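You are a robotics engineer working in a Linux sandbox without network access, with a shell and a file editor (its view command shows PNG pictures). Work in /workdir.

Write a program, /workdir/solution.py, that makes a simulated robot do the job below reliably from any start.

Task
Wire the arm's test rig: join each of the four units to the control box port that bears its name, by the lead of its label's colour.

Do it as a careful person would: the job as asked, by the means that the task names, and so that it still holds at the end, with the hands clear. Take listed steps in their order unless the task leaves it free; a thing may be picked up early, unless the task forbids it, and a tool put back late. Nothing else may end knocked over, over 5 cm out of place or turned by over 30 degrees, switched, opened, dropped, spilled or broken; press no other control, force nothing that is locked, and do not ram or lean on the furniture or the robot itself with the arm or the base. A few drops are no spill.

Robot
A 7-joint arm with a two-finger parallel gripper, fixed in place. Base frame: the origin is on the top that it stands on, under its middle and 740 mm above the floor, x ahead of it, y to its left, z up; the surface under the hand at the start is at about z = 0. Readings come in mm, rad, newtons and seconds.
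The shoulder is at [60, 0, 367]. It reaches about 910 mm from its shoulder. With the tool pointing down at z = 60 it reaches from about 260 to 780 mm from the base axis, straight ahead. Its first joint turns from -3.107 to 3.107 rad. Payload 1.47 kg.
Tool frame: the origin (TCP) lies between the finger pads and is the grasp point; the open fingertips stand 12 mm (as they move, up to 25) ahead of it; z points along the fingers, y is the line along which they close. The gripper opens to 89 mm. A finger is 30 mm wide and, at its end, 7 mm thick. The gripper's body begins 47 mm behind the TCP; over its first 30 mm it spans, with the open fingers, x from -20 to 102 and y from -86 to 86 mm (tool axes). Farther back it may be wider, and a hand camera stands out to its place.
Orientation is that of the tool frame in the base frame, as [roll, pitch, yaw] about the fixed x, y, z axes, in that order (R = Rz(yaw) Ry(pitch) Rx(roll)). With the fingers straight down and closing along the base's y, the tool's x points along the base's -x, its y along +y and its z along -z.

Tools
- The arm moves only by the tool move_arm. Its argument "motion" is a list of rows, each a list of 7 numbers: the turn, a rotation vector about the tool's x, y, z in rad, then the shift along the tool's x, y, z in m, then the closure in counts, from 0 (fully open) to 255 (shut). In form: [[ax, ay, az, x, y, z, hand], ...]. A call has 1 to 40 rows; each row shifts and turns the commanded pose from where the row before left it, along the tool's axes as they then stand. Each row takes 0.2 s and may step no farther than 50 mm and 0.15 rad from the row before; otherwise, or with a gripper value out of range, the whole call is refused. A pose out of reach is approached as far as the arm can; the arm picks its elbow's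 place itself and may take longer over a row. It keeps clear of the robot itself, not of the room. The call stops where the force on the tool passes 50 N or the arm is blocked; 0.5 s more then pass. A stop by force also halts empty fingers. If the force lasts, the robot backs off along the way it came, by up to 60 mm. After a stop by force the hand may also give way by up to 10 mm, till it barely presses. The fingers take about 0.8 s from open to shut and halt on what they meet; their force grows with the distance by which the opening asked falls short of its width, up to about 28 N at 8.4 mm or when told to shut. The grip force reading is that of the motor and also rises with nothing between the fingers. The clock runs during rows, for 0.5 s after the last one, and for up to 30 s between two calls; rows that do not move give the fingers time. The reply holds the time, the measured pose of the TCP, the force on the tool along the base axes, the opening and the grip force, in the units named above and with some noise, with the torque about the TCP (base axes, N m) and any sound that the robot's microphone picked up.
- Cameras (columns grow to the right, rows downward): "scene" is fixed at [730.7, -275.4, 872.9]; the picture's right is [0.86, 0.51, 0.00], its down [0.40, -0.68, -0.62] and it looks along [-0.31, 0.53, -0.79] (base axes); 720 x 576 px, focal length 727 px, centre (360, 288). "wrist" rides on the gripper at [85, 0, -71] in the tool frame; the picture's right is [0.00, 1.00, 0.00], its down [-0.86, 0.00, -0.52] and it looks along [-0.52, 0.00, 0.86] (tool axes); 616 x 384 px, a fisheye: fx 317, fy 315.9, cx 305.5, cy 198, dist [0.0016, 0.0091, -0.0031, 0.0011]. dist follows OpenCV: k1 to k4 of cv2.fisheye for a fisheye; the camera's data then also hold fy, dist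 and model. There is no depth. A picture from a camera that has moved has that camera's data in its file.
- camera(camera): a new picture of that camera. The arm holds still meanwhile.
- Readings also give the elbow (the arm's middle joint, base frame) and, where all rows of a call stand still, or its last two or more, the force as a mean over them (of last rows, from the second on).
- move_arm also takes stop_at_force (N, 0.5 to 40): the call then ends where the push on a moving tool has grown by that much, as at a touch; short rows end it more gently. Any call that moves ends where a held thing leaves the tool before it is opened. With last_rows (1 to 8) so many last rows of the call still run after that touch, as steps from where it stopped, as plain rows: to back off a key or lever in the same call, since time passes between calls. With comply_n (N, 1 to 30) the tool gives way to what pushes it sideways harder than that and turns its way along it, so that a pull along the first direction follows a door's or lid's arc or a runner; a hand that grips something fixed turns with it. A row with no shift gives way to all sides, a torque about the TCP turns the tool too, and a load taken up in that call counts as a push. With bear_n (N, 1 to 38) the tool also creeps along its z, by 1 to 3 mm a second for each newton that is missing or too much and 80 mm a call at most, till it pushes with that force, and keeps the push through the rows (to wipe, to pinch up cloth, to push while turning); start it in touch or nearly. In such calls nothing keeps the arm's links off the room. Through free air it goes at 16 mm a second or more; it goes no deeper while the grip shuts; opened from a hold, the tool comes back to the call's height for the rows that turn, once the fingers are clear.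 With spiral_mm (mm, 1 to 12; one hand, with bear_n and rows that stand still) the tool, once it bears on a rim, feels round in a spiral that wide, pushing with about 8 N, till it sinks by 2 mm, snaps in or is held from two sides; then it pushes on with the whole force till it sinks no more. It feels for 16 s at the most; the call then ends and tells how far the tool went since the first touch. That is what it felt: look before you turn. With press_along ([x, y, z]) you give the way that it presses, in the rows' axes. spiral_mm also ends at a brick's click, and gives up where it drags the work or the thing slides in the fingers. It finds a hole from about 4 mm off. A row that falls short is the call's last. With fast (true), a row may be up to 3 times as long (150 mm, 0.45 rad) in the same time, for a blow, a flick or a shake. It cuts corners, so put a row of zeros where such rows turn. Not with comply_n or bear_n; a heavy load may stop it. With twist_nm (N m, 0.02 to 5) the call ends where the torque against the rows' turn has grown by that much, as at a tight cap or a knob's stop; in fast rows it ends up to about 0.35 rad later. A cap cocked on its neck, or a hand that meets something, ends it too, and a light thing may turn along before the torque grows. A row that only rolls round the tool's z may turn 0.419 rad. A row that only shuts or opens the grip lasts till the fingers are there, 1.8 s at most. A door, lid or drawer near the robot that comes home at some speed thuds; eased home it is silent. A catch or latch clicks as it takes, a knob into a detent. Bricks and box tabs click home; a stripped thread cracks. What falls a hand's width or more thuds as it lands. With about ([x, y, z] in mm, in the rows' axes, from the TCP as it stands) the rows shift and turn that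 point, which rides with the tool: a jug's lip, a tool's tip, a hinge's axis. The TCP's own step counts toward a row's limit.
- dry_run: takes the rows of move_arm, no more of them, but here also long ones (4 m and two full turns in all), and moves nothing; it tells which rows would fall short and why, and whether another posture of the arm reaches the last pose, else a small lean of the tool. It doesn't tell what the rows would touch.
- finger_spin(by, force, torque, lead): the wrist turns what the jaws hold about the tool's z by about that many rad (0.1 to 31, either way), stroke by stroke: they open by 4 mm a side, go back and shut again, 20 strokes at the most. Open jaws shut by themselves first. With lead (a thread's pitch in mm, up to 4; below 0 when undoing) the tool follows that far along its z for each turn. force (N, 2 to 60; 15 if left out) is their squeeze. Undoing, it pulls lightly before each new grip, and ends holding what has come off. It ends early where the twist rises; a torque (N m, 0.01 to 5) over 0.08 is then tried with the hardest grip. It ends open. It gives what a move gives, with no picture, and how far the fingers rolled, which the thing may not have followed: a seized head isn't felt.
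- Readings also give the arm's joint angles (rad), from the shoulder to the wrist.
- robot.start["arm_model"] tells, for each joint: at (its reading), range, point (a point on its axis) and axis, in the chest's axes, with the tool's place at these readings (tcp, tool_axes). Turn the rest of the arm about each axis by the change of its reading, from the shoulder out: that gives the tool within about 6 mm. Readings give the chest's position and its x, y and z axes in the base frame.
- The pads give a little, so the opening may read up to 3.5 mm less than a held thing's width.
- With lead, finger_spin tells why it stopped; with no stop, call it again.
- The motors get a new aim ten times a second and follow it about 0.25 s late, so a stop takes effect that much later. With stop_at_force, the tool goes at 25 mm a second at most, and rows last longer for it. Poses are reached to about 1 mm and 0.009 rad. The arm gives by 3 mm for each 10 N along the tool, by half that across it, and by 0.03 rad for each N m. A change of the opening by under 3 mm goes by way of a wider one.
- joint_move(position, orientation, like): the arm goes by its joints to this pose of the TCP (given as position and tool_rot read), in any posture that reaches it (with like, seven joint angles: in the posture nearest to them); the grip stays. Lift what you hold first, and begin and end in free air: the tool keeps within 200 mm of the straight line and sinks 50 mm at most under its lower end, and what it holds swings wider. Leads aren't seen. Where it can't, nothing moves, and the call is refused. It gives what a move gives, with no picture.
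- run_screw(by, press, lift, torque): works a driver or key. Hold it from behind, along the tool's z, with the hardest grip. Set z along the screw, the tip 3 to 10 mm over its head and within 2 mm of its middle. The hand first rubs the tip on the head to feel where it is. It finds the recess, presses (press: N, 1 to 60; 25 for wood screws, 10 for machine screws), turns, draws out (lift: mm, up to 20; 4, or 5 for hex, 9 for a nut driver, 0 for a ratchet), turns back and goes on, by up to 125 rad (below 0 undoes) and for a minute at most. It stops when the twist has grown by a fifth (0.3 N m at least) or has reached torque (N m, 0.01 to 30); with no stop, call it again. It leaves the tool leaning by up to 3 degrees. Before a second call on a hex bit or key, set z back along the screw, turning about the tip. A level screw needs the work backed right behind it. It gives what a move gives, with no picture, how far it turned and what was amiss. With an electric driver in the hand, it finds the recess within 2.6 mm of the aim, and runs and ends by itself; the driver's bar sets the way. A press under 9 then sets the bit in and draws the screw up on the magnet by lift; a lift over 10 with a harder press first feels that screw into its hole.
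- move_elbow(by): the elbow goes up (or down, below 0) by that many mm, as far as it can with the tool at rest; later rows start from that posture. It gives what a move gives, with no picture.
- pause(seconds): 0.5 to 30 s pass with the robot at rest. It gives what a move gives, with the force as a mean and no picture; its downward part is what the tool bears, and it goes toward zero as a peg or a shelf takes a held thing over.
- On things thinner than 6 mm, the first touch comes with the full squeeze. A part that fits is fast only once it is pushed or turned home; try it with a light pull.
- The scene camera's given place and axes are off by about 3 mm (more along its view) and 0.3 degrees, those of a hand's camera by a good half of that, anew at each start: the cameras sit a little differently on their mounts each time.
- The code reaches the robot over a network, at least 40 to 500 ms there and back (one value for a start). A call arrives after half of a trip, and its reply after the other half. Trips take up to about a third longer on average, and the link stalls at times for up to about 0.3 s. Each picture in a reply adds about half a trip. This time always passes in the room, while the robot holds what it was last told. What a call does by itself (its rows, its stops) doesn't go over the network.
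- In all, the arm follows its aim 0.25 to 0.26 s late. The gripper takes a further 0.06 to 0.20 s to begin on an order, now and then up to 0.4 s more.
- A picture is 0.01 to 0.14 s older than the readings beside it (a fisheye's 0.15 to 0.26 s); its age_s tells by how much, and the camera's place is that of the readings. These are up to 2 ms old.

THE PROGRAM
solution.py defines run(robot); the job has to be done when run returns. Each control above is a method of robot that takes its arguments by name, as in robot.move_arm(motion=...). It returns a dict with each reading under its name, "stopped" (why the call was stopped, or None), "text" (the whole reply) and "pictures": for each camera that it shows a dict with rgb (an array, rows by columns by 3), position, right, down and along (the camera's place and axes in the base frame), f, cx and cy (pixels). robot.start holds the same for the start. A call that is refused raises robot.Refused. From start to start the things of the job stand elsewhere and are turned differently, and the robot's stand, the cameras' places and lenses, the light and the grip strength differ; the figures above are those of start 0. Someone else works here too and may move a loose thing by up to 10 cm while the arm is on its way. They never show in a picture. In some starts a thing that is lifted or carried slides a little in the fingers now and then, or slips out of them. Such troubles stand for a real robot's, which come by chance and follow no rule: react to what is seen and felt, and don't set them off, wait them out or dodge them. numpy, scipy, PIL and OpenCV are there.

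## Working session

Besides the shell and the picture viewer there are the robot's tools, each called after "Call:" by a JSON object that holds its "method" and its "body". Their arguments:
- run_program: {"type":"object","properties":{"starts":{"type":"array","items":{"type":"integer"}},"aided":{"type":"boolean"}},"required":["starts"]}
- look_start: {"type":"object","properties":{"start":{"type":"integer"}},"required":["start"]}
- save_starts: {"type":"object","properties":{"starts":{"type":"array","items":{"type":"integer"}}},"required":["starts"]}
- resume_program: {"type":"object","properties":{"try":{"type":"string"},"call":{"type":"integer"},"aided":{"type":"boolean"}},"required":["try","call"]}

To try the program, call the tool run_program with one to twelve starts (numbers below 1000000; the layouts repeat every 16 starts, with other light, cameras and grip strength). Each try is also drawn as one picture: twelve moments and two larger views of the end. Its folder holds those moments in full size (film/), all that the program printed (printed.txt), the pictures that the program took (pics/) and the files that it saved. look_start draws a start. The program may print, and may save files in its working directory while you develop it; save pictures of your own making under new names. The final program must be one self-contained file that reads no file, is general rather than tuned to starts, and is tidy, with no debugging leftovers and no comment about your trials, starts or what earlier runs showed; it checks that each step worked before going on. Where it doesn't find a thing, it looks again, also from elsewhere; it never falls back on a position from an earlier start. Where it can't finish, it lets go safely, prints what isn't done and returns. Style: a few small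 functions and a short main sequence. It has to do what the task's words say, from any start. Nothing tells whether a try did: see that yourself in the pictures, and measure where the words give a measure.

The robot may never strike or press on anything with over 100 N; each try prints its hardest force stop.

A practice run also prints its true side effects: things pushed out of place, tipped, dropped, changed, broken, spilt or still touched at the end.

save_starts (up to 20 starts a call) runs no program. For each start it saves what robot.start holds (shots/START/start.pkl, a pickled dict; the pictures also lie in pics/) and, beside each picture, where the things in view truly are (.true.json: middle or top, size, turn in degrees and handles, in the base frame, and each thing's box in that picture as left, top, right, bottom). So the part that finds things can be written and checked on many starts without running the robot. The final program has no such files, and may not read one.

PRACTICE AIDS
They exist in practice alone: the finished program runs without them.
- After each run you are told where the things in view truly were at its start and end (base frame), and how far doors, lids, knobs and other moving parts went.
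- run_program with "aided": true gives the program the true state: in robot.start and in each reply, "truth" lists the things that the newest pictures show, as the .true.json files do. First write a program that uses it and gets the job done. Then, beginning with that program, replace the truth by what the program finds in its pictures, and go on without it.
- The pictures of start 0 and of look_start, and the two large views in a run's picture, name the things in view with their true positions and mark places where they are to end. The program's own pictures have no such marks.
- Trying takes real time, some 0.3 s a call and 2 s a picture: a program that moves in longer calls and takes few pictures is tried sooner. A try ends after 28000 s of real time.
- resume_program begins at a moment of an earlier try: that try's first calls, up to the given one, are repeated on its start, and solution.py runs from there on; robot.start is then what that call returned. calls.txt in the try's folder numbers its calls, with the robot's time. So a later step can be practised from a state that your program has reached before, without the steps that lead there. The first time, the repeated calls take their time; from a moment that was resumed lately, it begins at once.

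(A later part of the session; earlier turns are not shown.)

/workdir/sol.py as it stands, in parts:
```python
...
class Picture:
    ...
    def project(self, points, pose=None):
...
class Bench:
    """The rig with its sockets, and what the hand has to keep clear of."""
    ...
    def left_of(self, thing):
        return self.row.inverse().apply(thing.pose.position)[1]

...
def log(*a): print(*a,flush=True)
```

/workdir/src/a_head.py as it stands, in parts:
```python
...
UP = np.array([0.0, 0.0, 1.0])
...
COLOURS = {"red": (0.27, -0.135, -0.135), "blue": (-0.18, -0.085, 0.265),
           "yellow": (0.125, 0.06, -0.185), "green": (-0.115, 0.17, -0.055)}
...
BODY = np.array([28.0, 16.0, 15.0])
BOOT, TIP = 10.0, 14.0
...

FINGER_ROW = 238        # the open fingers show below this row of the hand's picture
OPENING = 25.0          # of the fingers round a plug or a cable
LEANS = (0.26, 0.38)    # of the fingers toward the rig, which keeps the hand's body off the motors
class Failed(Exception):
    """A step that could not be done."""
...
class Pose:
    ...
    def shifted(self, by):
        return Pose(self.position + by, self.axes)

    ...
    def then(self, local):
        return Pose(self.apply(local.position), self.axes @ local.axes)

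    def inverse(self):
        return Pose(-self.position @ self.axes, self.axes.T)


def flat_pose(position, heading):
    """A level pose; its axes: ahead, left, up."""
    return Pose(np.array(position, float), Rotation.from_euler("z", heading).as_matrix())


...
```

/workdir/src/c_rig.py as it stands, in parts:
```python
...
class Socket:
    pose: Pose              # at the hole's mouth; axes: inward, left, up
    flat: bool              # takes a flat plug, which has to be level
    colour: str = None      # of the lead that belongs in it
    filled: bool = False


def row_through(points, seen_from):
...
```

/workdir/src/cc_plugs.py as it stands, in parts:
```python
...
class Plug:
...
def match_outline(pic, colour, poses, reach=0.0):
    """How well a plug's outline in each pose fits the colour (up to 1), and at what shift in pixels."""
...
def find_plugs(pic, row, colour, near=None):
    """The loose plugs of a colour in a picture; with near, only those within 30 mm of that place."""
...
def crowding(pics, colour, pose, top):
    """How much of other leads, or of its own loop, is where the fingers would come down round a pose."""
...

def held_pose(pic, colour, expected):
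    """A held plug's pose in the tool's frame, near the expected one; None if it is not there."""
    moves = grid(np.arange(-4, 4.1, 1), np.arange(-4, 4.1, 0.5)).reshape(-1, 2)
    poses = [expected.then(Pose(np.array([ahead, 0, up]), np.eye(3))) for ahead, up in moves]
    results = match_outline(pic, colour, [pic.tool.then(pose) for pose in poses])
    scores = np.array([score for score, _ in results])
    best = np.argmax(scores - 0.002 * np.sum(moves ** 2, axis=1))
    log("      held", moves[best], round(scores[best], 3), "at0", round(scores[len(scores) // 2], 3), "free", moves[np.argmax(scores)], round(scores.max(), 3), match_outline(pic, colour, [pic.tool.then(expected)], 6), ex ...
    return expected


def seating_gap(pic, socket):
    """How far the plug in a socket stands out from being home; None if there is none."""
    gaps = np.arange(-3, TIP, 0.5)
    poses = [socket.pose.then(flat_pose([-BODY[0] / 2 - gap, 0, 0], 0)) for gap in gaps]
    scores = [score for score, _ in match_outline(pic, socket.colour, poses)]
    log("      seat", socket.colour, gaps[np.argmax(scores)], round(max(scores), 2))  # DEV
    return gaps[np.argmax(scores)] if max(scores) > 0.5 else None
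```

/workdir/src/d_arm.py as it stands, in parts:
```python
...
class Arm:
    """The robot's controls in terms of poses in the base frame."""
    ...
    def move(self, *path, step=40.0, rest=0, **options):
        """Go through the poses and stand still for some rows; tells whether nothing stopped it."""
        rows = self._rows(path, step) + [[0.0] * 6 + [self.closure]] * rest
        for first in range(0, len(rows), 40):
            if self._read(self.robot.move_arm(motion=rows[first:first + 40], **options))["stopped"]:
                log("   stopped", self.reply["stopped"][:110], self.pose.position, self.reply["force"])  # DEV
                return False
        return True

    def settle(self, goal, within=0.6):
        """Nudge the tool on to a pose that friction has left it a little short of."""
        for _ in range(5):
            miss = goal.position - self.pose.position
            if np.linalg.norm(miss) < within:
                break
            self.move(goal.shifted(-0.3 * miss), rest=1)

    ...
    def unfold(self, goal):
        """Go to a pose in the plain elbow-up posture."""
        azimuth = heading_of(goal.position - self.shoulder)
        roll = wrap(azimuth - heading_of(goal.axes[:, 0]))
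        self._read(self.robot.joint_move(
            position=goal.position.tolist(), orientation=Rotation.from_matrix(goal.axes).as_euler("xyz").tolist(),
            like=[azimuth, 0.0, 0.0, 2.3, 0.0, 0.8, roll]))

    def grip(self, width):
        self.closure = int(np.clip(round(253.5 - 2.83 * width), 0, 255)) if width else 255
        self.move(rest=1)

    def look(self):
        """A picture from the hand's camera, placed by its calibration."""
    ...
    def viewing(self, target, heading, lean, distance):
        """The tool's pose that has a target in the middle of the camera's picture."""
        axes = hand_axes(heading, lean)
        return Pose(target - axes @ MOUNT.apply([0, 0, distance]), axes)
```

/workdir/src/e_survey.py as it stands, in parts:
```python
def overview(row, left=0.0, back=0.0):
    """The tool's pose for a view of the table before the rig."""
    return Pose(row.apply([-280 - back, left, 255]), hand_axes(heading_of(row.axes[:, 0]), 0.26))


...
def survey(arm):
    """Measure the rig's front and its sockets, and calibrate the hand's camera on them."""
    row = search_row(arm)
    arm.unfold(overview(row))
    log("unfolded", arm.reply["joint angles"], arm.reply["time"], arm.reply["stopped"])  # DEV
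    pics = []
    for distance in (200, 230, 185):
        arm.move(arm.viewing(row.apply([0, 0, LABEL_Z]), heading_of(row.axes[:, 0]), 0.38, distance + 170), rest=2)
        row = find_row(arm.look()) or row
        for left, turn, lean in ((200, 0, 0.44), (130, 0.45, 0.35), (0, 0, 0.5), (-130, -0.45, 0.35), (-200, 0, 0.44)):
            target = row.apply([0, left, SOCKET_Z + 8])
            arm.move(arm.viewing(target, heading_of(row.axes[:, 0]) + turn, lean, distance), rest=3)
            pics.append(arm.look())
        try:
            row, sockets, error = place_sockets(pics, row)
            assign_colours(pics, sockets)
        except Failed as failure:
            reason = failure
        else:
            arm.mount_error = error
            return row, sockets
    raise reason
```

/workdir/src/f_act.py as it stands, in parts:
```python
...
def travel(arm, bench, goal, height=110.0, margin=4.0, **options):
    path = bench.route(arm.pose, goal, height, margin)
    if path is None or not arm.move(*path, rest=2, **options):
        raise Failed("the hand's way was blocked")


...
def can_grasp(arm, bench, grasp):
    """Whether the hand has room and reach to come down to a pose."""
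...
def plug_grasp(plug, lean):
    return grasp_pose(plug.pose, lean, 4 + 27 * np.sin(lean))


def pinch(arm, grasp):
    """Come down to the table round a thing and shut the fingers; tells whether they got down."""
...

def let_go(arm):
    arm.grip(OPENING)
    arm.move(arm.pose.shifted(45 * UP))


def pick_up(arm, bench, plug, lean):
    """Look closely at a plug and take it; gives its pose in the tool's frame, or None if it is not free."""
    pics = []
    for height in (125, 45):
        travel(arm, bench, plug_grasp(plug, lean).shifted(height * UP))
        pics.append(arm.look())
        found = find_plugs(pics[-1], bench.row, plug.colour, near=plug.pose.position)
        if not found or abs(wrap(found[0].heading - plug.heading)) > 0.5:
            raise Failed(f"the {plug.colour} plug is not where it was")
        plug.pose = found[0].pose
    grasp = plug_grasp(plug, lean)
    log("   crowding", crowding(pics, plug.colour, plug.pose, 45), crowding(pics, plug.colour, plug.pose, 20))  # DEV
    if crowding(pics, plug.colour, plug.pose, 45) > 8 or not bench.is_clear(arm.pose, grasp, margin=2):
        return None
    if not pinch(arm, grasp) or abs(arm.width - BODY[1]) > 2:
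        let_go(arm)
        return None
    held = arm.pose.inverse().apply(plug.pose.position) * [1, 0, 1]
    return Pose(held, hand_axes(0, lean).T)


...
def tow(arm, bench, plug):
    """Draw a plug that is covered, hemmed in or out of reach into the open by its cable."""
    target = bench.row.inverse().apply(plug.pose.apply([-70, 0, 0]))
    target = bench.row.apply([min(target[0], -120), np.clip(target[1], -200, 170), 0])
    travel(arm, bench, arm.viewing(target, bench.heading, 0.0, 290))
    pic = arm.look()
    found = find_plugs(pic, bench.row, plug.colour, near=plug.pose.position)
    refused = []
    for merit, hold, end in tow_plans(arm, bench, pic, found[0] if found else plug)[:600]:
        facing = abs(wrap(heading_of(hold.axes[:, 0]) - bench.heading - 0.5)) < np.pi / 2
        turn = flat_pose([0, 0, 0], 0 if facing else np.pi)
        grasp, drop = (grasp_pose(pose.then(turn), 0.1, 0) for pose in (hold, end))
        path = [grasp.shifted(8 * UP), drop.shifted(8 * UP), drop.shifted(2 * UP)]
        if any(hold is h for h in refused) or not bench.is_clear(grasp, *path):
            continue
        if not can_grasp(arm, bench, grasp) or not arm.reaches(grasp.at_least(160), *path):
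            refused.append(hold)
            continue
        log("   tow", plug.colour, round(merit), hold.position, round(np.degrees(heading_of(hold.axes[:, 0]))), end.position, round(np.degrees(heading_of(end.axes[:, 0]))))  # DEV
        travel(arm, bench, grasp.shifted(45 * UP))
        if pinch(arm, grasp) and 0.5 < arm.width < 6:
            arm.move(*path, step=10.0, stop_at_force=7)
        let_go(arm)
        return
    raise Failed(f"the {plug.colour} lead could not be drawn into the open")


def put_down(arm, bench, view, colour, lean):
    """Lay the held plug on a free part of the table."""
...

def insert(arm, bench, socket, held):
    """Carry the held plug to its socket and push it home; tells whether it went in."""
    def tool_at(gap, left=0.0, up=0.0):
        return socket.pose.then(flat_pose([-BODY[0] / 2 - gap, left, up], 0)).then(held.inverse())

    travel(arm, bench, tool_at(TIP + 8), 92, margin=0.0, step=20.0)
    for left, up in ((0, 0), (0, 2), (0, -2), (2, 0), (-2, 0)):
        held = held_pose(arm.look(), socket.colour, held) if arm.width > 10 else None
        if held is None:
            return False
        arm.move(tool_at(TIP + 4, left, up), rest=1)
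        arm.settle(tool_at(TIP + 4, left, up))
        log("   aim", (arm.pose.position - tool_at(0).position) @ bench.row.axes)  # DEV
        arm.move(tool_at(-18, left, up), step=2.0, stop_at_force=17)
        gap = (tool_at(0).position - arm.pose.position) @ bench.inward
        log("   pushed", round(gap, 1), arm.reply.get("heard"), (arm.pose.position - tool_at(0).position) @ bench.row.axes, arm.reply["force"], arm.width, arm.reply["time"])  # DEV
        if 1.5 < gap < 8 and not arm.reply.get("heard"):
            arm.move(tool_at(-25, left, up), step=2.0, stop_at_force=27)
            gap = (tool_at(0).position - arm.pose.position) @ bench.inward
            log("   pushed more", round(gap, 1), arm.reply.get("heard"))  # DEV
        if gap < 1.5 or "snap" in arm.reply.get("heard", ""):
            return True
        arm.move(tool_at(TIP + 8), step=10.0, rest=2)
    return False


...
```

Call:
{"method": "run_program", "body": {"starts": [0]}}

```text
start 0: the program ran to its end; ended at 82 s after 34 calls; force stops 0; side effects: none; picture: runs/011_start0/film.png
truly, at the start (base frame, mm): red lead middle [361.0, 157.0, 4.0]; red plug middle [303.0, 277.0, 8.0], turned -15.0 degrees; red plug middle [390.0, 253.0, 8.0], turned -15.0 degrees; blue lead middle [315.0, 56.0, 4.0]; blue plug middle [264.0, 164.0, 8.0], turned 2.0 degrees; blue plug middle [354.0, 169.0, 8.0], turned 4.0 degrees; yellow lead middle [697.0, 84.0, 3.0]; yellow plug middle [740.0, 198.0, 8.0], turned 1.0 degrees; yellow plug middle [650.0, 196.0, 8.0], turned 1.0 degrees; green lead middle [496.0, 114.0, 3.0]; green plug middle [565.0, 213.0, 8.0], turned -13.0 degrees; green plug middle [478.0, 233.0, 8.0], turned -13.0 degrees
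truly, at the end (base frame, mm): red lead middle [361.0, 157.0, 4.0]; red plug middle [303.0, 277.0, 8.0], turned -15.0 degrees; red plug middle [390.0, 253.0, 8.0], turned -15.0 degrees; blue lead middle [315.0, 56.0, 4.0]; blue plug middle [264.0, 164.0, 8.0], turned 2.0 degrees; blue plug middle [354.0, 169.0, 8.0], turned 4.0 degrees; yellow lead middle [697.0, 84.0, 3.0]; yellow plug middle [740.0, 198.0, 8.0], turned 1.0 degrees; yellow plug middle [650.0, 196.0, 8.0], turned 1.0 degrees; green lead middle [496.0, 114.0, 3.0]; green plug middle [565.0, 213.0, 8.0], turned -13.0 degrees; green plug middle [478.0, 233.0, 8.0], turned -13.0 degrees
.604, -0.541, 1.175] [283.8, 15.1, 564.9] 22.5 None
go [427.9 289.1  91.4] [-0.23, 1.14, 1.216, 1.883, 1.934, -0.871, -0.086] [339.1, -12.8, 472.5] 25.0 None
go [450.4  51.5 255.3] [-1.021, 1.08, 1.662, 1.963, 2.218, -1.258, -0.663] [240.2, -190.6, 509.5] 27.8 None
go [262.7 153.4  70.2] [-0.417, 0.326, 1.127, 2.833, 1.695, -0.086, 0.501] [187.1, -3.1, 636.2] 30.8 None
go [450.4  52.9 254.5] [-1.023, 1.058, 1.648, 1.962, 2.239, -1.236, -0.681] [236.3, -188.6, 515.1] 33.7 None
go [625.6 156.6 123.3] [-0.003, 1.531, 1.384, 0.438, 1.995, -1.431, -1.182] [355.0, 52.6, 371.3] 36.2 None
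go [451.3  53.3 255. ] [-0.977, 0.73, 1.367, 1.897, 2.602, -1.042, -1.007] [216.8, -143.4, 579.1] 39.1 None
unfold [449.9  53.5 254.8] [0.298, -0.164, -0.279, 2.45, 0.288, 0.86, 1.403] [66.5, -12.0, 665.6] 43.5 None
go [299.6 261.9 150.7] [0.658, -0.08, 0.215, 2.806, 0.656, 0.227, 2.042] [76.2, 24.5, 660.3] 46.0 None
go [299.8 261.4  58.6] [0.616, 0.382, 0.351, 2.541, 1.752, -0.023, 0.96] [178.9, 105.2, 622.3] 47.9 None
go [299.5 261.7  93.3] [0.614, 0.188, 0.295, 2.698, 1.105, 0.12, 1.388] [134.8, 72.4, 644.3] 49.5 None
go [195.3 283.8  92.2] [0.745, 0.169, 0.569, 2.745, 1.653, -0.023, 1.204] [108.3, 83.6, 649.1] 51.3 None
go [194.8 285.5  64.6] [0.981, 0.305, 0.286, 2.606, 2.119, -0.002, 0.7] [123.8, 120.1, 629.4] 52.8 None
go [194.5 309.   65.7] [0.984, 0.342, 0.312, 2.545, 2.103, -0.028, 0.731] [127.9, 132.1, 623.5] 54.2 None
go [195.4 281.  113.8] [-0.037, 0.398, 1.335, 2.655, 1.96, -0.332, 0.784] [185.8, 46.9, 632.7] 56.0 None
go [451.3  52.7 257.8] [-1.011, 1.124, 1.691, 1.957, 2.187, -1.297, -0.639] [241.1, -193.3, 497.9] 59.2 None
go [379.8 250.5  68.3] [-0.129, 0.752, 1.004, 2.37, 1.583, -0.539, 1.197] [281.0, 13.8, 562.4] 62.0 None
go [429.1 290.3  89.2] [-0.225, 1.147, 1.211, 1.873, 1.934, -0.873, -0.093] [339.4, -14.7, 466.8] 64.5 None
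go [449.9  53.2 255.3] [-1.021, 1.059, 1.653, 1.965, 2.232, -1.241, -0.674] [237.0, -187.1, 514.3] 67.2 None
go [262.9 150.   70.5] [-0.431, 0.325, 1.127, 2.827, 1.745, -0.082, 0.443] [184.8, -3.0, 637.9] 70.0 None
go [453.8  55.3 255.2] [-1.0, 1.058, 1.639, 1.941, 2.238, -1.244, -0.682] [240.5, -187.4, 515.0] 72.8 None
go [627.9 161.8 123.9] [-0.042, 1.6, 1.714, 0.527, 1.669, -1.489, -1.115] [356.1, 39.2, 366.6] 75.4 None
go [449.1  53.6 254.1] [-1.005, 1.199, 1.735, 1.99, 2.112, -1.346, -0.574] [247.8, -201.9, 481.0] 78.2 None
unfold [449.3  53.7 255. ] [0.3, -0.168, -0.278, 2.456, 0.286, 0.855, 1.408] [63.0, -13.1, 666.6] 82.0 None
```

```bash
cd /workdir && grep "held\|shut\|^step" runs/010_start0/printed.txt | sed -e 's/^step \([0-9.]*\).*/\nS\1/' -e 's/.*shut \([0-9.]*\).*/w\1/' -e 's/.*at0 \([0-9.]*\).*array(\[\(.*\)\]))\].*/(\1 \2)/' | tr -s ' ' | tr '\n' ' ' | sed 's/ S/\nS/g' | cut -c1-150; ls runs/010_start0/pics | tail -24 | grep png | tr '\n' ' '
```

```text
S66.0 w15.9 (0.731 -0.83, 0. ) 
S113.5 w16.0 (0.71 1.67, -0.83) 
S162.5 w15.8 (0.663 0., 0.) 
S213.3 w16.2 (0.675 0.83, -0.83) 
S258.9 w15.6 (0.678 0.83, -0.83) (0.611 1.66, -0.83) (0.649 1.66, -0.83) (0.667 0.83, -0.83) (0.621 1.66, -0.83) 
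S360.6 w16.1 (0.654 0.82, -0.82) (0.646 0.82, -0.82) (0.675 1.64, -0.82) (0.66 0.82, -0.82) (0.665 0.82, -0.82) 
S462.3 w16.0 (0.695 1.66, -0.83) (0.705 0.83, -0.83) (0.699 0.83, -0.83) (0.713 0.83, -0.83) (0.703 0.83, -0.83) 
S560.0 w16.3 (0.705 1.67, -0.83) (0.677 0.83, -0.83) (0.693 0.83, -0.83) (0.694 0.83, -0.83) (0.709 0.83, -0.83) 
S656.8 w16.0 (0.691 1.66, -0.83) (0.656 1.66, -0.83) (0.67 1.66, -0.83) (0.653 1.66, -0.83) (0.673 1.66, -0.83) 
S761.0 w16.1 (0.67 1.66, -0.83) (0.683 1.66, -0.83) (0.696 1.66, -0.83) (0.683 1.66, -0.83) (0.664 1.66, -0.83) 
S861.9 w16.2 (0.681 1.66, -0.83) (0.688 0.83, -0.83) (0.702 0.83, -0.83) (0.698 0.83, -0.83) (0.682 0.83, -0.83) 
S963.2 w16.0 (0.682 1.66, -0.83) (0.672 1.66, -0.83) (0.692 1.66, -0.83) (0.699 1.66, -0.83) (0.708 1.66, -0.83) 
S1069.5 w16.1 (0.646 0.82, -1.64) (0.661 1.64, -1.64) (0.661 0.82, -1.64) (0.694 0.82, -0.82) (0.706 0.82, -0.82) 
S1172.8 w15.9 (0.667 1.68, -0.84) (0.665 1.68, -0.84) (0.702 1.68, -0.84) (0.696 1.68, -0.84) (0.699 1.68, 0. ) 
S1272.6 w16.2 (0.662 1.65, -0.83) (0.684 1.65, -0.83) (0.695 1.65, -0.83) (0.665 0.83, -0.83) (0.652 1.65, -0.83) 
S1374.0 w16.3 (0.656 1.66, -1.66) (0.696 0.83, -1.66) (0.688 1.66, -1.66) (0.703 0.83, -0.83) (0.682 1.66, -0.83) 
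S1472.6 w15.8 (0.703 1.67, -1.67) (0.687 1.67, -1.67) (0.724 1.67, -1.67) (0.705 0.83, -1.67) (0.731 0.83, -1.67) 
S1571.9 w15.9 (0.682 0.84, 0. ) (0.7 1.67, 0. ) (0.706 1.67, 0. ) (0.708 1.67, 0. ) (0.702 1.67, 0. ) 
S1670.0 w16.0 (0.679 1.66, -1.66) (0.699 1.66, -1.66) (0.699 1.66, -1.66) (0.688 1.66, -1.66) (0.693 1.66, -1.66) 
S1767.3 w15.8 (0.674 0.83, -0.83) (0.639 1.67, -0.83) (0.677 1.67, -0.83) (0.672 1.67, -0.83) (0.695 0.83, -0.83) 
S1868.9 w16.0 (0.706 1.66, -1.66) (0.675 1.66, -1.66) (0.66 1.66, -1.66) (0.672 1.66, -1.66) (0.686 1.66, -1.66) 
S1971.5 w15.8 (0.659 1.66, -1.66) (0.689 1.66, -0.83) (0.668 1.66, -0.83) (0.707 1.66, -0.83) (0.7 0.83, -0.83) 
S2071.1 w16.0 (0.698 1.67, -0.84) (0.706 1.67, -0.84) (0.703 1.67, -0.84) (0.693 1.67, -0.84) (0.724 1.67, -0.84) 
S2171.5 w16.0 (0.666 1.65, -1.65) (0.685 1.65, -1.65) (0.689 1.65, -1.65) (0.689 0.82, -1.65) (0.671 0.82, -1.65) 
S2273.2 w16.3 (0.639 1.65, -0.83) (0.694 1.65, -0.83) (0.679 1.65, -0.83) (0.672 1.65, -0.83) (0.681 1.65, -0.83) 
S2377.0 w16.2 (0.643 0.83, 0. ) (0.654 0.83, 0. ) (0.659 0.83, 0. ) (0.632 1.66, 0. ) (0.647 0.83, 0. ) 
S2478.7 w16.1 (0.676 1.67, -1.67) (0.676 1.67, -1.67) (0.675 1.67, -1.67) (0.695 1.67, -1.67) (0.701 1.67, -1.67) 
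S2583.2 w15.9 (0.68 1.65, -1.65) (0.663 1.65, -1.65) (0.69 1.65, -1.65) (0.681 1.65, -1.65) (0.701 1.65, -1.65) 
S2684.0 w15.9 (0.67 0.83, -1.65) (0.655 1.65, -1.65) (0.675 1.65, -1.65) (0.668 1.65, -1.65) (0.689 1.65, -1.65) 
S2783.4 w15.8 (0.703 0.83, -4.15) (0.715 0.83, -4.15) (0.687 0.83, -4.15) (0.733 0.83, -4.15) (0.684 0.83, -4.15) 
872_wrist.png 883_wrist.png 895_wrist.png 906_wrist.png 923_wrist.png 931_wrist.png 934_wrist.png 941_wrist.png 952_wrist.png 963_wrist.png 974_wrist.png 985_wrist.png 
```

```bash
cd /workdir && python3 - <<'E'
s=open('src/d_arm.py').read()
s=s.replace('''        """Go through the poses and stand still for some rows; tells whether nothing stopped it."""''','''        """Go through the poses and stand still for some rows; tells whether the tool got there."""''')
s=s.replace('''                return False
        return True
''','''                return False
        if path and np.linalg.norm(path[-1].position - self.pose.position) >= 10: log("   SHORT", self.pose.position, path[-1].position, self.reply["joint angles"])  # DEV
        return not path or np.linalg.norm(path[-1].position - self.pose.position) < 10
''')
s=s.replace('''    def grip(self, width):''','''    def is_twisted(self):
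        """Whether the elbow has swung aside or the wrist has flipped, which shortens the reach."""
        joints = self.reply["joint angles"]
        return abs(joints[2]) > 0.8 or joints[5] < 0.3

    def grip(self, width):''')
open('src/d_arm.py','w').write(s)

s=open('src/cc_plugs.py').read()
a=s.index('def held_pose'); b=s.index('def seating_gap')
s=s[:a]+'''def held_pose(pic, colour, expected):
    """A held plug's pose in the tool's frame, allowing for a slide down the pads; None if it is far off."""
    pose = pic.tool.then(expected)
    (score, shift), = match_outline(pic, colour, [pose], 16)
    rise = shift[1] / (pic.project(pose.position + UP) - pic.project(pose.position))[1]
    log("      held", round(score, 2), shift, round(rise, 1), expected.position)  # DEV
    if score < 0.5 or abs(rise) > 5:
        return None
    return expected.then(flat_pose([0, 0, rise if abs(rise) > 1.2 else 0], 0))


'''+s[b:]
open('src/cc_plugs.py','w').write(s)

s=open('src/e_survey.py').read()
s=s.replace('(130, 0.45, 0.35)','(180, 0.45, 0.35)').replace('(-130, -0.45, 0.35)','(-180, -0.45, 0.35)')
open('src/e_survey.py','w').write(s)

s=open('src/c_rig.py').read()
s=s.replace('''    filled: bool = False
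''','''    filled: bool = False
    tries: int = 0          # how often a plug was to be brought to it
''')
open('src/c_rig.py','w').write(s)

s=open('src/f_act.py').read()
s=s.replace('''    if not pinch(arm, grasp) or abs(arm.width - BODY[1]) > 2:
        let_go(arm)
        return None
''','''    if not pinch(arm, grasp) or abs(arm.width - BODY[1]) > 2:
        raise Failed(f"the {plug.colour} plug was not gripped")
''')
a=s.index('def insert')
s=s[:a]+'''def tool_at(socket, held, gap, left=0.0, up=0.0):
    """The tool's pose that has the held plug's body a gap short of a socket."""
    return socket.pose.then(flat_pose([-BODY[0] / 2 - gap, left, up], 0)).then(held.inverse())


def push_home(arm, socket, held, left=0.0, up=0.0):
    """Push the held plug into a socket, harder once it has entered; tells whether it snapped in."""
    for force in (17, 27):
        arm.move(tool_at(socket, held, -force, left, up), step=2.0, stop_at_force=force)
        gap = (tool_at(socket, held, 0).position - arm.pose.position) @ socket.pose.axes[:, 0]
        log("   pushed", force, round(gap, 1), arm.reply.get("heard"), (arm.pose.position - tool_at(socket, held, 0).position) @ socket.pose.axes, arm.reply["force"], arm.width, arm.reply["time"])  # DEV
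        if "snap" in arm.reply.get("heard", ""):
            return True
        if gap > 8:
            return False
    return gap < 2


def insert(arm, bench, socket, gripped):
    """Carry the gripped plug to its socket and push it home; tells whether it went in."""
    travel(arm, bench, tool_at(socket, gripped, TIP + 8), 92, margin=0.0, step=20.0)
    for left, up in ((0, 0.5), (0, 2.2), (0, -1.5), (1.8, 0.5), (-1.8, 0.5)):
        held = held_pose(arm.look(), socket.colour, gripped) if arm.width > 10 else None
        if held is None:
            return False
        arm.move(tool_at(socket, held, TIP + 4, left, up), rest=1)
        arm.settle(tool_at(socket, held, TIP + 4, left, up))
        log("   aim", (arm.pose.position - tool_at(socket, held, 0).position) @ bench.row.axes)  # DEV
        if push_home(arm, socket, held, left, up):
            return True
        arm.move(tool_at(socket, held, TIP + 8), step=10.0, rest=2)
    return False


def release_at(arm, bench, socket):
    """Let go of a plug in its socket, draw back and see whether it sits home."""
    arm.grip(OPENING - 2)
    arm.move(arm.pose.shifted(30 * UP - 4 * bench.inward), arm.pose.shifted(50 * UP - 30 * bench.inward), rest=2)
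    gap = seating_gap(arm.look(), socket)
    socket.filled = gap is not None and gap < SEATED
    arm.grip(OPENING)


def plug_in(arm, bench, view, plug, socket):
    """Bring a plug into a socket; tells whether the plug lay free to be taken."""
    lean = next((lean for lean in LEANS if can_grasp(arm, bench, plug_grasp(plug, lean))), None)
    held = lean and pick_up(arm, bench, plug, lean)
    if not held:
        return False
    try:
        if not insert(arm, bench, socket, held):
            raise Failed(f"the {plug.colour} plug did not go in")
    except Failed:
        if arm.width > 10:
            put_down(arm, bench, view, plug.colour, lean)
        raise
    release_at(arm, bench, socket)
    if not socket.filled:
        raise Failed(f"the {plug.colour} plug did not stay home")
    return True


def reseat(arm, bench, socket, gap):
    """Take hold of a plug that stands out of its socket and push it home."""
    lying = Plug(socket.colour, flat_pose(UP * BODY[2] / 2, 0))
    held = plug_grasp(lying, LEANS[0]).inverse().then(lying.pose)
    travel(arm, bench, tool_at(socket, held, gap).shifted(25 * UP), margin=0.0)
    arm.settle(tool_at(socket, held, gap).shifted(25 * UP))
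    if arm.move(tool_at(socket, held, gap), step=3.0, stop_at_force=4):
        arm.grip(0)
        if abs(arm.width - BODY[1]) < 2:
            push_home(arm, socket, held)
    release_at(arm, bench, socket)


# ---------------------------------------------------------------- the job

def inspect(arm, bench, lean):
    """Look at all sockets, two at a time, note which are filled and push home what stands out."""
    for pair in zip(bench.sockets[::2], bench.sockets[1::2]):
        middle = (pair[0].pose.position + pair[1].pose.position) / 2 - BODY[0] / 2 * bench.inward
        travel(arm, bench, arm.viewing(middle, bench.heading, lean, 200))
        pic = arm.look()
        for socket in pair:
            gap = seating_gap(pic, socket)
            socket.filled = gap is not None and gap < SEATED
            if gap is not None and not socket.filled:
                reseat(arm, bench, socket, gap)


def pair_up(bench, view, colour):
    """The loose plugs of a lead with their sockets, left with left, the one that leads the way first."""
    sockets = sorted((s for s in bench.sockets if s.colour == colour and not s.filled), key=bench.left_of)
    plugs = sorted(find_plugs(view, bench.row, colour)[:len(sockets)], key=bench.left_of) if sockets else []
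    if len(plugs) < len(sockets):
        return [(plug, min(sockets, key=lambda s: abs(bench.left_of(s) - bench.left_of(plug)))) for plug in plugs]
    leftward = sum(map(bench.left_of, sockets)) > sum(map(bench.left_of, plugs))
    return list(zip(plugs, sockets))[::-1 if leftward else 1]


def rise(arm, bench, viewpoint=(0, 0)):
    """Go up to a view of the table, in the plain posture."""
    travel(arm, bench, overview(bench.row, *viewpoint))
    if arm.is_twisted():
        arm.unfold(overview(bench.row, *viewpoint))


def next_step(arm, bench, viewpoint):
    """Look over the table and plug in one plug; if none lies free, draw one into the open."""
    rise(arm, bench, viewpoint)
    view = arm.look()
    jobs = [job for colour in COLOURS for job in pair_up(bench, view, colour)]
    begun = {s.colour for s in bench.sockets if s.filled}
    jobs.sort(key=lambda job: (job[1].tries // 2, crowding([view], job[0].colour, job[0].pose, 3) > 25,
                               job[0].colour not in begun))
    log("step", arm.reply["time"], [(p.colour, p.pose.position[:2].round().tolist(), round(np.degrees(p.heading)), crowding([view], p.colour, p.pose, 3), round(bench.left_of(s))) for p, s in jobs])  # DEV
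    if not jobs:
        inspect(arm, bench, 0.3)
        raise Failed("no loose plug was found")
    for plug, socket in jobs:
        log("  try", plug.colour, plug.pose.position[:2])  # DEV
        socket.tries += 1
        if socket.tries % 3 == 0 and tow(arm, bench, plug) or plug_in(arm, bench, view, plug, socket):
            return
        socket.tries -= 1
    for plug, socket in jobs:
        socket.tries += 1
        if tow(arm, bench, plug):
            return
    raise Failed("no plug could be drawn into the open")


def wire(arm, bench):
    """Plug in until an inspection finds every socket filled; after a setback, look from elsewhere."""
    setbacks = 0
    for _ in range(40):
        try:
            if not all(socket.filled for socket in bench.sockets):
                next_step(arm, bench, VIEWPOINTS[setbacks % len(VIEWPOINTS)])
                continue
            inspect(arm, bench, 0.4)
            if all(socket.filled for socket in bench.sockets):
                return
        except (Failed, arm.robot.Refused) as failure:
            print(f"Setback: {failure}.")
            let_go(arm)
            setbacks += 1
            if setbacks > 14:
                return


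def run(robot):
    arm = Arm(robot)
    try:
        bench = Bench(*survey(arm))
        arm.grip(OPENING)
        wire(arm, bench)
        missing = sorted({socket.colour for socket in bench.sockets if not socket.filled})
        print(f"Not done: these leads are not fully plugged in: {', '.join(missing)}." if missing
              else "All four leads are plugged in.")
        rise(arm, bench)
        log("END", arm.reply["time"])  # DEV
    except (Failed, robot.Refused) as failure:
        print(f"Stopped with the job unfinished: {failure}.")
'''
s=s.replace('''    """Draw a plug that is covered, hemmed in or out of reach into the open by its cable."""''','''    """Draw a plug that is covered or out of reach into the open by its cable; False if there is no way."""''')
s=s.replace('''        let_go(arm)
        return
    raise Failed(f"the {plug.colour} lead could not be drawn into the open")''','''        let_go(arm)
        return True
    return False''')
open('src/f_act.py','w').write(s)
s=open('src/a_head.py').read()
s=s.replace('''
FINGER_ROW''','''SEATED = 2.8            # the gap that shows between a plug that is home and the front, at most

VIEWPOINTS = ((0, 0), (120, 0), (-120, 0), (0, 70))     # over the table: to the left, farther back
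FINGER_ROW''',1)
open('src/a_head.py','w').write(s)
E
python3 build.py dev && cat > lg.sh <<'E'
#!/bin/bash
grep -v "      fit\|      look\|   stopped stopped in row [0-9]*: the force on the tool changed\|dry every\|   down\|crowding 0 0" runs/$1/printed.txt | cut -c1-${2:-190}
E
chmod +x lg.sh
```

```text
(no output)
```

Call:
{"method": "run_program", "body": {"starts": [1,2,3,4]}}

```text
start 1: the program ran to its end; ended at 74 s after 55 calls; force stops 0; side effects: none; picture: runs/012_start1/film.png
truly, at the start (base frame, mm): red lead middle [397.0, 133.0, 3.0]; red plug middle [334.0, 236.0, 8.0], turned 10.0 degrees; red plug middle [422.0, 251.0, 8.0], turned 10.0 degrees; blue lead middle [298.0, 48.0, 3.0]; blue plug middle [204.0, 123.0, 8.0], turned 29.0 degrees; blue plug middle [283.0, 167.0, 8.0], turned 29.0 degrees; yellow lead middle [673.0, 124.0, 3.0]; yellow plug middle [741.0, 225.0, 8.0], turned -12.0 degrees; yellow plug middle [653.0, 243.0, 8.0], turned -12.0 degrees; green lead middle [543.0, 131.0, 3.0]; green plug middle [588.0, 243.0, 8.0], turned 0.0 degrees; green plug middle [498.0, 243.0, 8.0], turned 0.0 degrees
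truly, at the end (base frame, mm): red lead middle [397.0, 133.0, 3.0]; red plug middle [334.0, 236.0, 8.0], turned 10.0 degrees; red plug middle [422.0, 251.0, 8.0], turned 10.0 degrees; blue lead middle [298.0, 48.0, 3.0]; blue plug middle [204.0, 123.0, 8.0], turned 29.0 degrees; blue plug middle [283.0, 167.0, 8.0], turned 29.0 degrees; yellow lead middle [673.0, 124.0, 3.0]; yellow plug middle [741.0, 225.0, 8.0], turned -12.0 degrees; yellow plug middle [653.0, 243.0, 8.0], turned -12.0 degrees; green lead middle [543.0, 131.0, 3.0]; green plug middle [588.0, 243.0, 8.0], turned 0.0 degrees; green plug middle [498.0, 243.0, 8.0], turned 0.0 degrees
 1.07 -1.7 ] 47.8 [0.517, 0.745, -0.307, 1.56, 0.834, 0.908, 1.325] [275.2, 105.5, 548.9]
holes [[-253.2, -252.8, -251.4, -250.8], [-165.1, -165.0, -162.7, -162.5, -160.6, -159.8], [-68.7, -68.3, -65.8, -65.5, -63.7, -63.3], [-26.0, -25.4, -23.0, -22.3, -20.8, -20.5, -16.8, -15.9, -15.6], [17.5, 19.9, 20.7, 22.2, 22.2, 25.7, 26.7, 27.1, 27.8], [64.9, 65.1, 68.1, 68.8, 70.2, 70.5], [160.9, 161.4, 163.4, 163.5, 166.7, 166.8], [249.3, 249.7, 253.9, 254.3]] 50
fit [ 2.21  1.66 -1.66 -2.47  0.45  1.05] rms 0.13 [451.2 335.7   0. ] 89.96 [[0.0, -255.0], [0.0, -165.0], [-0.0, -66.0], [-0.0, -22.0], [-0.0, 22.0], [-0.0, 66.0], [-0.0, 164.9], [0.1, 255.0]] [127, 18, 18, 123, 124, 36, 35, 121]
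tints [0.69 0.87 0.07 0.04 0.05 0.08 0.54 0.6 ] [0 1 6 7] [3 2 1 0] likeness [[0.0, 0.88, 0.35, 0.0], [0.3, 0.0, 0.0, 0.4], [0.5, 0.0, 0.0, 0.78], [0.0, 0.41, 0.95, 0.0]]
      look [ 1.18  1.16 -1.48] 55.6 [0.686, -0.096, -0.447, 2.442, 0.497, 0.754, 1.447] [88.8, -6.8, 660.2]
      look [ 1.14  1.06 -1.45] 59.9 [1.143, -0.017, -0.108, 2.78, 1.597, 0.222, 1.049] [85.0, 39.1, 661.9]
      look [ 1.21  1.13 -1.46] 63.2 [1.04, 0.087, -0.202, 2.632, 0.885, 0.44, 1.148] [106.9, 62.9, 653.3]
      look [ 1.01  1.47 -1.23] 66.8 [0.855, 0.37, -0.346, 2.293, 1.25, 0.583, 1.011] [171.7, 105.5, 619.8]
      look [ 1.15  1.13 -1.49] 70.3 [0.897, 0.738, -0.518, 1.752, 0.977, 0.644, 1.782] [224.1, 163.6, 551.2]
      look [ 1.28  1.11 -1.66] 73.7 [0.625, 0.845, -0.386, 1.501, 0.949, 0.904, 1.318] [273.1, 131.8, 525.0]
holes [[-253.5, -253.1, -253.0, -251.7, -251.1, -251.1], [-165.3, -165.3, -165.1, -162.9, -162.8, -162.8, -160.9, -160.2, -160.0], [-68.9, -68.7, -68.3, -66.1, -65.9, -65.6, -64.0, -63.6, -63.6], [-26.2, -25.8, -25.2, -23.0, -23.0, -22.3, -20.9, -20.8, -20.8, -17.2, -16.5, -16.0], [17.7, 20.2, 20.8, 21.9, 22.1, 22.1, 25.3, 26.3, 26.6, 26.7, 27.2, 27.8], [64.7, 64.9, 65.0, 67.9, 68.5, 68.9, 69.7, 70.0, 70.7], [160.7, 161.2, 161.6, 163.4, 163.5, 163.6, 166.4, 166.5, 166.8], [249.7, 249.7, 250.2, 253.9, 254.0, 254.4]] 72
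fit [ 2.34  2.04 -1.56 -1.72  0.41  1.  ] rms 0.15 [451.1 335.8   0. ] 89.97 [[-0.0, -255.0], [0.0, -165.0], [-0.0, -66.0], [0.0, -22.0], [0.0, 22.0], [0.0, 66.0], [-0.0, 165.0], [-0.0, 255.0]] [126, 18, 18, 123, 123, 36, 35, 120]
tints [0.74 0.86 0.05 0.03 0.05 0.07 0.53 0.62] [0 1 6 7] [3 2 1 0] likeness [[0.0, 0.95, 0.33, 0.0], [0.3, 0.0, 0.0, 0.47], [0.47, 0.0, 0.0, 0.8], [0.0, 0.38, 0.97, 0.0]]
Stopped with the job unfinished: the labels could not be read.

start 2: the program ran to its end; ended at 88 s after 55 calls; force stops 0; side effects: none; picture: runs/012_start2/film.png
truly, at the start (base frame, mm): red lead middle [437.0, 153.0, 3.0]; red plug middle [354.0, 242.0, 8.0], turned 21.0 degrees; red plug middle [438.0, 274.0, 8.0], turned 21.0 degrees; blue lead middle [228.0, 94.0, 3.0]; blue plug middle [153.0, 187.0, 8.0], turned 17.0 degrees; blue plug middle [239.0, 213.0, 8.0], turned 17.0 degrees; yellow lead middle [758.0, 150.0, 3.0]; yellow plug middle [735.0, 269.0, 8.0], turned 33.0 degrees; yellow plug middle [659.0, 221.0, 8.0], turned 33.0 degrees; green lead middle [574.0, 116.0, 3.0]; green plug middle [601.0, 234.0, 8.0], turned 9.0 degrees; green plug middle [512.0, 220.0, 8.0], turned 9.0 degrees
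truly, at the end (base frame, mm): red lead middle [437.0, 153.0, 3.0]; red plug middle [354.0, 242.0, 8.0], turned 21.0 degrees; red plug middle [438.0, 274.0, 8.0], turned 21.0 degrees; blue lead middle [228.0, 94.0, 3.0]; blue plug middle [153.0, 187.0, 8.0], turned 17.0 degrees; blue plug middle [239.0, 213.0, 8.0], turned 17.0 degrees; yellow lead middle [758.0, 150.0, 3.0]; yellow plug middle [735.0, 269.0, 8.0], turned 33.0 degrees; yellow plug middle [659.0, 221.0, 8.0], turned 33.0 degrees; green lead middle [574.0, 116.0, 3.0]; green plug middle [601.0, 234.0, 8.0], turned 9.0 degrees; green plug middle [512.0, 220.0, 8.0], turned 9.0 degrees
0.83  0.85 -1.43] 58.0 [0.499, 0.75, -0.281, 1.553, 0.82, 0.902, 1.332] [274.4, 103.2, 547.4]
holes [[-253.5, -253.3, -253.0, -252.9], [-164.5, -164.4, -163.4, -163.3, -161.8, -161.1], [-67.1, -66.7, -65.2, -65.2, -64.2, -63.7], [-23.8, -23.4, -21.5, -21.5, -20.8, -20.4, -17.2, -16.9, -16.5], [20.0, 21.8, 21.8, 22.5, 22.6, 25.7, 26.3, 26.3, 27.0], [65.8, 65.9, 68.6, 69.0, 69.6, 70.1], [162.8, 162.9, 165.0, 165.0, 166.8, 166.9], [252.0, 252.5, 254.7, 255.0]] 50
fit [ 1.91  2.1  -2.49 -0.09  0.05  1.86] rms 0.16 [448.7 335.2   0. ] 90.01 [[0.1, -255.1], [0.0, -165.0], [-0.1, -66.0], [-0.1, -21.9], [-0.0, 22.0], [-0.0, 66.0], [0.0, 165.0], [0.1, 255.1]] [127, 18, 18, 123, 124, 36, 35, 120]
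tints [0.69 0.87 0.05 0.04 0.06 0.06 0.54 0.65] [0 1 6 7] [3 2 1 0] likeness [[0.0, 0.94, 0.36, 0.0], [0.26, 0.0, 0.0, 0.35], [0.44, 0.0, 0.0, 0.86], [0.0, 0.37, 0.97, 0.0]]
      look [-1.01  0.93 -1.32] 66.0 [0.62, -0.093, -0.379, 2.442, 0.499, 0.754, 1.447] [90.2, -4.6, 664.8]
      look [-1.08  0.87 -1.23] 71.0 [1.075, -0.012, -0.037, 2.777, 1.592, 0.22, 1.052] [82.8, 42.7, 658.2]
      look [-1.11  0.67 -1.14] 75.0 [0.97, 0.087, -0.134, 2.63, 0.874, 0.44, 1.152] [110.9, 61.6, 651.8]
      look [-1.01  0.98 -1.07] 79.2 [0.806, 0.36, -0.29, 2.29, 1.204, 0.572, 1.04] [173.5, 97.7, 619.7]
      look [-0.98  0.81 -1.29] 83.4 [0.866, 0.724, -0.476, 1.758, 0.953, 0.623, 1.792] [227.7, 160.9, 552.0]
      look [-1.13  1.02 -1.24] 87.5 [0.597, 0.843, -0.346, 1.489, 0.916, 0.894, 1.33] [278.5, 127.1, 524.7]
holes [[-253.2, -253.0, -252.9, -252.7, -252.6, -252.5], [-164.3, -164.2, -164.1, -163.2, -163.0, -162.9, -161.3, -160.6, -160.4], [-67.1, -66.9, -66.6, -65.3, -65.0, -65.0, -63.8, -63.2, -63.2], [-24.1, -23.8, -23.5, -21.9, -21.5, -21.5, -20.4, -20.1, -20.1, -16.7, -16.2, -15.8], [19.8, 21.8, 21.8, 22.7, 22.8, 22.9, 26.2, 27.0, 27.1, 27.3, 27.8, 28.4], [65.8, 65.9, 65.9, 68.9, 69.5, 69.7, 70.3, 70.8, 71.2], [161.9, 162.4, 162.6, 164.9, 165.0, 165.0, 167.2, 167.3, 167.5], [251.3, 251.4, 252.0, 254.7, 254.7, 255.0]] 72
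fit [ 1.94  2.03 -2.51 -0.1  -0.16  1.86] rms 0.15 [448.8 335.1   0. ] 90.0 [[0.1, -255.1], [0.0, -165.0], [-0.0, -66.0], [-0.1, -21.9], [-0.0, 22.1], [-0.0, 66.0], [0.0, 165.0], [0.1, 255.1]] [127, 18, 18, 123, 123, 36, 35, 119]
tints [0.71 0.88 0.05 0.02 0.03 0.06 0.55 0.66] [0 1 6 7] [3 2 1 0] likeness [[0.0, 0.96, 0.31, 0.0], [0.31, 0.0, 0.0, 0.46], [0.43, 0.0, 0.0, 0.9], [0.0, 0.33, 0.97, 0.0]]
Stopped with the job unfinished: the labels could not be read.

start 3: the program ran to its end; ended at 619 s after 374 calls; force stops 0; side effects: none; picture: runs/012_start3/film.png
truly, at the start (base frame, mm): red lead middle [338.0, 149.0, 4.0]; red plug middle [356.0, 269.0, 8.0], turned -32.0 degrees; red plug middle [434.0, 222.0, 8.0], turned -31.0 degrees; blue lead middle [287.0, 157.0, 4.0]; blue plug middle [210.0, 250.0, 8.0], turned 17.0 degrees; blue plug middle [298.0, 275.0, 8.0], turned 18.0 degrees; yellow lead middle [632.0, 95.0, 3.0]; yellow plug middle [729.0, 167.0, 8.0], turned -32.0 degrees; yellow plug middle [653.0, 215.0, 8.0], turned -32.0 degrees; green lead middle [514.0, 122.0, 3.0]; green plug middle [581.0, 225.0, 8.0], turned -12.0 degrees; green plug middle [492.0, 240.0, 8.0], turned -10.0 degrees
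truly, at the end (base frame, mm): red lead middle [311.0, 225.0, 22.0]; red plug middle [195.0, 322.0, 46.0], turned 0.0 degrees; red plug middle [428.0, 322.0, 45.0], turned 0.0 degrees; blue lead middle [281.0, 184.0, 14.0]; blue plug middle [210.0, 250.0, 8.0], turned 17.0 degrees; blue plug middle [285.0, 321.0, 45.0], turned 0.0 degrees; yellow lead middle [570.0, 214.0, 23.0]; yellow plug middle [615.0, 323.0, 45.0], turned 0.0 degrees; yellow plug middle [516.0, 323.0, 45.0], turned 0.0 degrees; green lead middle [589.0, 224.0, 26.0]; green plug middle [705.0, 322.0, 45.0], turned 0.0 degrees; green plug middle [472.0, 322.0, 45.0], turned 0.0 degrees
truly, parts that move: left wardrobe door turns from 0 (shut) to 100 (open) degrees: 0 at the start, 0 to 0 on the way, 0 at the end
18, -0.476, 0.492, 2.932, 0.37, 0.663, 1.908] [-36.6, 8.0, 647.0]
      look [ 0.23 -1.26 -1.11] 546.5 [0.173, -0.473, 0.499, 2.923, 0.354, 0.675, 1.915] [-32.8, 5.9, 650.3]
Setback: no plug could be drawn into the open.
      look [ 0.23 -1.23 -1.24] 553.0 [-0.042, -0.157, 0.065, 2.435, 0.342, 0.887, 1.365] [65.9, 3.9, 665.1]
      fit blue [213.15 252.84] -52.0 [(0.34, 0), (0.34, 0)]
      fit blue [263.27 369.76] -90.0 [(0.71, 4), (0.72, 4)]
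step 553.0 [('blue', [263.0, 370.0], -90, 0, 66)]
  try blue [263.27 369.76]
      look [ 0.3  -1.17 -0.94] 558.9 [0.19, -0.469, 0.49, 2.932, 0.367, 0.656, 1.916] [-33.5, 8.1, 648.9]
Setback: no plug could be drawn into the open.
      look [ 0.13 -1.12 -1.28] 565.4 [0.049, -0.618, -0.028, 2.817, 0.297, 0.956, 1.422] [-67.2, -7.5, 636.2]
      fit blue [212.53 245.52] 108.6 [(0.29, 4), (0.28, 0)]
      fit blue [286.9  366.98] -85.4 [(0.43, 4), (0.37, 4)]
step 565.4 []
      look [ 0.53 -0.98 -1.11] 572.5 [0.293, 0.803, 0.079, 1.478, 0.323, 0.784, 1.695] [296.4, 75.2, 532.0]
      seat green 1.0 0.72
      seat yellow 1.5 0.8
      look [ 0.2  -1.2  -1.07] 577.0 [0.344, 0.393, 0.164, 2.189, 0.464, 0.464, 1.655] [209.8, 61.9, 616.4]
      seat yellow 2.0 0.82
      seat green 1.0 0.79
      look [ 0.2  -0.89 -1.15] 581.4 [0.375, 0.215, 0.255, 2.471, 0.6, 0.34, 1.635] [158.1, 54.1, 640.6]
      seat red 1.5 0.79
      seat blue -2.0 -0.23
      look [ 0.35 -0.97 -1.  ] 586.1 [0.571, -0.091, 0.513, 2.855, 1.093, 0.206, 1.6] [61.2, 28.3, 665.9]
      seat blue 1.0 0.77
      seat red 0.0 0.77
Setback: no loose plug was found.
      look [ 0.25 -1.26 -1.05] 594.0 [-0.031, 0.215, 0.042, 1.997, 0.314, 0.949, 1.395] [174.9, -0.4, 640.3]
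      fit blue [216.35 248.43] -50.0 [(0.5, 1), (0.5, 0)]
step 594.0 []
      look [ 0.61 -1.18 -1.09] 599.7 [0.267, 0.81, 0.115, 1.475, 0.281, 0.778, 1.721] [295.0, 71.5, 531.3]
      seat green 1.0 0.74
      seat yellow 1.5 0.8
      look [-0.12 -0.97 -0.98] 604.4 [0.304, 0.396, 0.204, 2.19, 0.426, 0.459, 1.684] [210.9, 58.8, 618.1]
      seat yellow 1.0 0.82
      seat green 0.5 0.81
      look [ 0.48 -1.07 -1.16] 608.6 [0.337, 0.22, 0.297, 2.471, 0.564, 0.335, 1.676] [161.6, 50.7, 642.6]
      seat red 1.0 0.78
      seat blue -3.0 -0.23
      look [ 0.3  -1.08 -0.94] 613.0 [0.522, -0.098, 0.559, 2.857, 1.093, 0.215, 1.6] [58.7, 31.8, 663.9]
      seat blue 1.0 0.77
      seat red 0.5 0.76
Setback: no loose plug was found.
Not done: these leads are not fully plugged in: blue.
END 619.1

start 4: the program ran to its end; ended at 415 s after 272 calls; force stops 0; side effects: none; picture: runs/012_start4/film.png
truly, at the start (base frame, mm): red lead middle [383.0, 100.0, 4.0]; red plug middle [327.0, 210.0, 8.0], turned 7.0 degrees; red plug middle [417.0, 215.0, 8.0], turned 5.0 degrees; blue lead middle [257.0, 111.0, 3.0]; blue plug middle [181.0, 203.0, 8.0], turned 17.0 degrees; blue plug middle [267.0, 230.0, 8.0], turned 17.0 degrees; yellow lead middle [734.0, 165.0, 3.0]; yellow plug middle [787.0, 274.0, 8.0], turned -4.0 degrees; yellow plug middle [697.0, 280.0, 8.0], turned -4.0 degrees; green lead middle [401.0, 152.0, 3.0]; green plug middle [461.0, 257.0, 8.0], turned -7.0 degrees; green plug middle [372.0, 268.0, 8.0], turned -8.0 degrees
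truly, at the end (base frame, mm): red lead middle [312.0, 225.0, 24.0]; red plug middle [195.0, 322.0, 45.0], turned 0.0 degrees; red plug middle [428.0, 322.0, 45.0], turned 0.0 degrees; blue lead middle [337.0, 213.0, 22.0]; blue plug middle [285.0, 321.0, 45.0], turned 0.0 degrees; blue plug middle [384.0, 321.0, 45.0], turned 0.0 degrees; yellow lead middle [567.0, 213.0, 22.0]; yellow plug middle [615.0, 323.0, 45.0], turned 0.0 degrees; yellow plug middle [516.0, 323.0, 45.0], turned 0.0 degrees; green lead middle [589.0, 223.0, 28.0]; green plug middle [705.0, 322.0, 45.0], turned 0.0 degrees; green plug middle [472.0, 322.0, 45.0], turned 0.0 degrees
truly, parts that move: left wardrobe door turns from 0 (shut) to 100 (open) degrees: 0 at the start, 0 to 0 on the way, 0 at the end
.7, 4), (0.64, 0)]
   dry every row is in reach
   dry every row is in reach
   tow green 36 [477.8  216.98   4.5 ] 139 [505.95 147.46   4.5 ] 123
   stopped stopped in row 8: the force on the tool changed by as much as was asked; the commanded pose now lies on the ro [476.28 215.8   25.36] [-0.1, -0.2, 0.5]
   down [-1.53 -1.19 -0.51] [-0.1, -0.2, 0.5]
   shut 3.4 28.3 [-0.4, 0.5, -0.1]
      look [-0.59  1.58 -1.17] 361.1 [0.241, -0.171, -0.213, 2.452, 0.298, 0.867, 1.408] [61.3, -9.4, 662.8]
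      fit green [467.19 184.42] 162.9 [(0.73, 4), (0.61, 0)]
step 361.1 [('green', [467.0, 184.0], 163, 0, -22)]
  try green [467.19 184.42]
   dry every row is in reach
      look [-0.63  1.34 -0.83] 366.7 [0.372, 0.372, -0.037, 2.07, 0.208, 0.927, 0.49] [205.8, 50.5, 621.5]
      fit green [466.94 184.28] 162.9 [(0.83, 4), (0.73, 0)]
      look [-0.48  1.26 -1.2 ] 370.5 [0.367, 0.548, -0.012, 2.08, 0.244, 0.737, 0.454] [244.6, 73.1, 592.1]
      fit green [467.44 183.87] 163.4 [(0.82, 4), (0.76, 0)]
   crowding 0 0
   stopped stopped in row 8: the force on the tool changed by as much as was asked; the commanded pose now lies on the ro [478.12 181.66  27.  ] [-0.2, 0.0, 1.7]
   down [ 0.19  0.91 -0.53] [-0.2, 0.0, 1.7]
   shut 15.8 28.1 [0.5, 0.6, 0.7]
      look [-0.56  1.57 -1.15] 385.4 [0.614, 0.553, -0.016, 2.178, 0.709, 0.339, 1.51] [223.5, 113.1, 588.0]
      held 0.71 [-0.79  0.  ] 0.0 [-5.07  0.   21.88]
   aim [-18.14  -0.07   0.3 ]
   stopped stopped in row 16: the force on the tool changed by as much as was asked; the commanded pose now lies on the r [471.44 310.67  65.25] [-0.3, -1.3, -0.6]
   pushed 17 0.4 snap [-0.44 -0.06  0.4 ] [-0.3, -1.3, -0.6] 15.8 390.4
      look [-0.48  1.25 -1.41] 394.1 [0.648, 0.401, -0.08, 2.236, 0.639, 0.433, 1.573] [192.8, 94.1, 616.4]
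      seat green 1.0 0.8
      look [-0.6   1.65 -1.11] 399.3 [0.38, 0.808, -0.087, 1.489, 0.621, 0.813, 1.47] [292.0, 86.4, 531.2]
      seat green 0.5 0.74
      seat yellow 1.5 0.76
      look [-0.43  1.54 -1.33] 403.3 [0.464, 0.377, 0.014, 2.22, 0.805, 0.489, 1.339] [198.3, 73.6, 620.1]
      seat yellow 2.0 0.78
      seat green 0.5 0.77
      look [-0.6   1.54 -1.05] 407.0 [0.494, 0.227, 0.11, 2.466, 0.976, 0.375, 1.265] [160.9, 59.2, 641.5]
      seat red 1.5 0.78
      seat blue 1.0 0.81
      look [-0.29  1.29 -1.43] 410.9 [0.688, -0.068, 0.367, 2.847, 1.546, 0.216, 1.115] [72.3, 34.6, 663.1]
      seat blue 1.0 0.76
      seat red 1.5 0.76
All four leads are plugged in.
END 414.6
```

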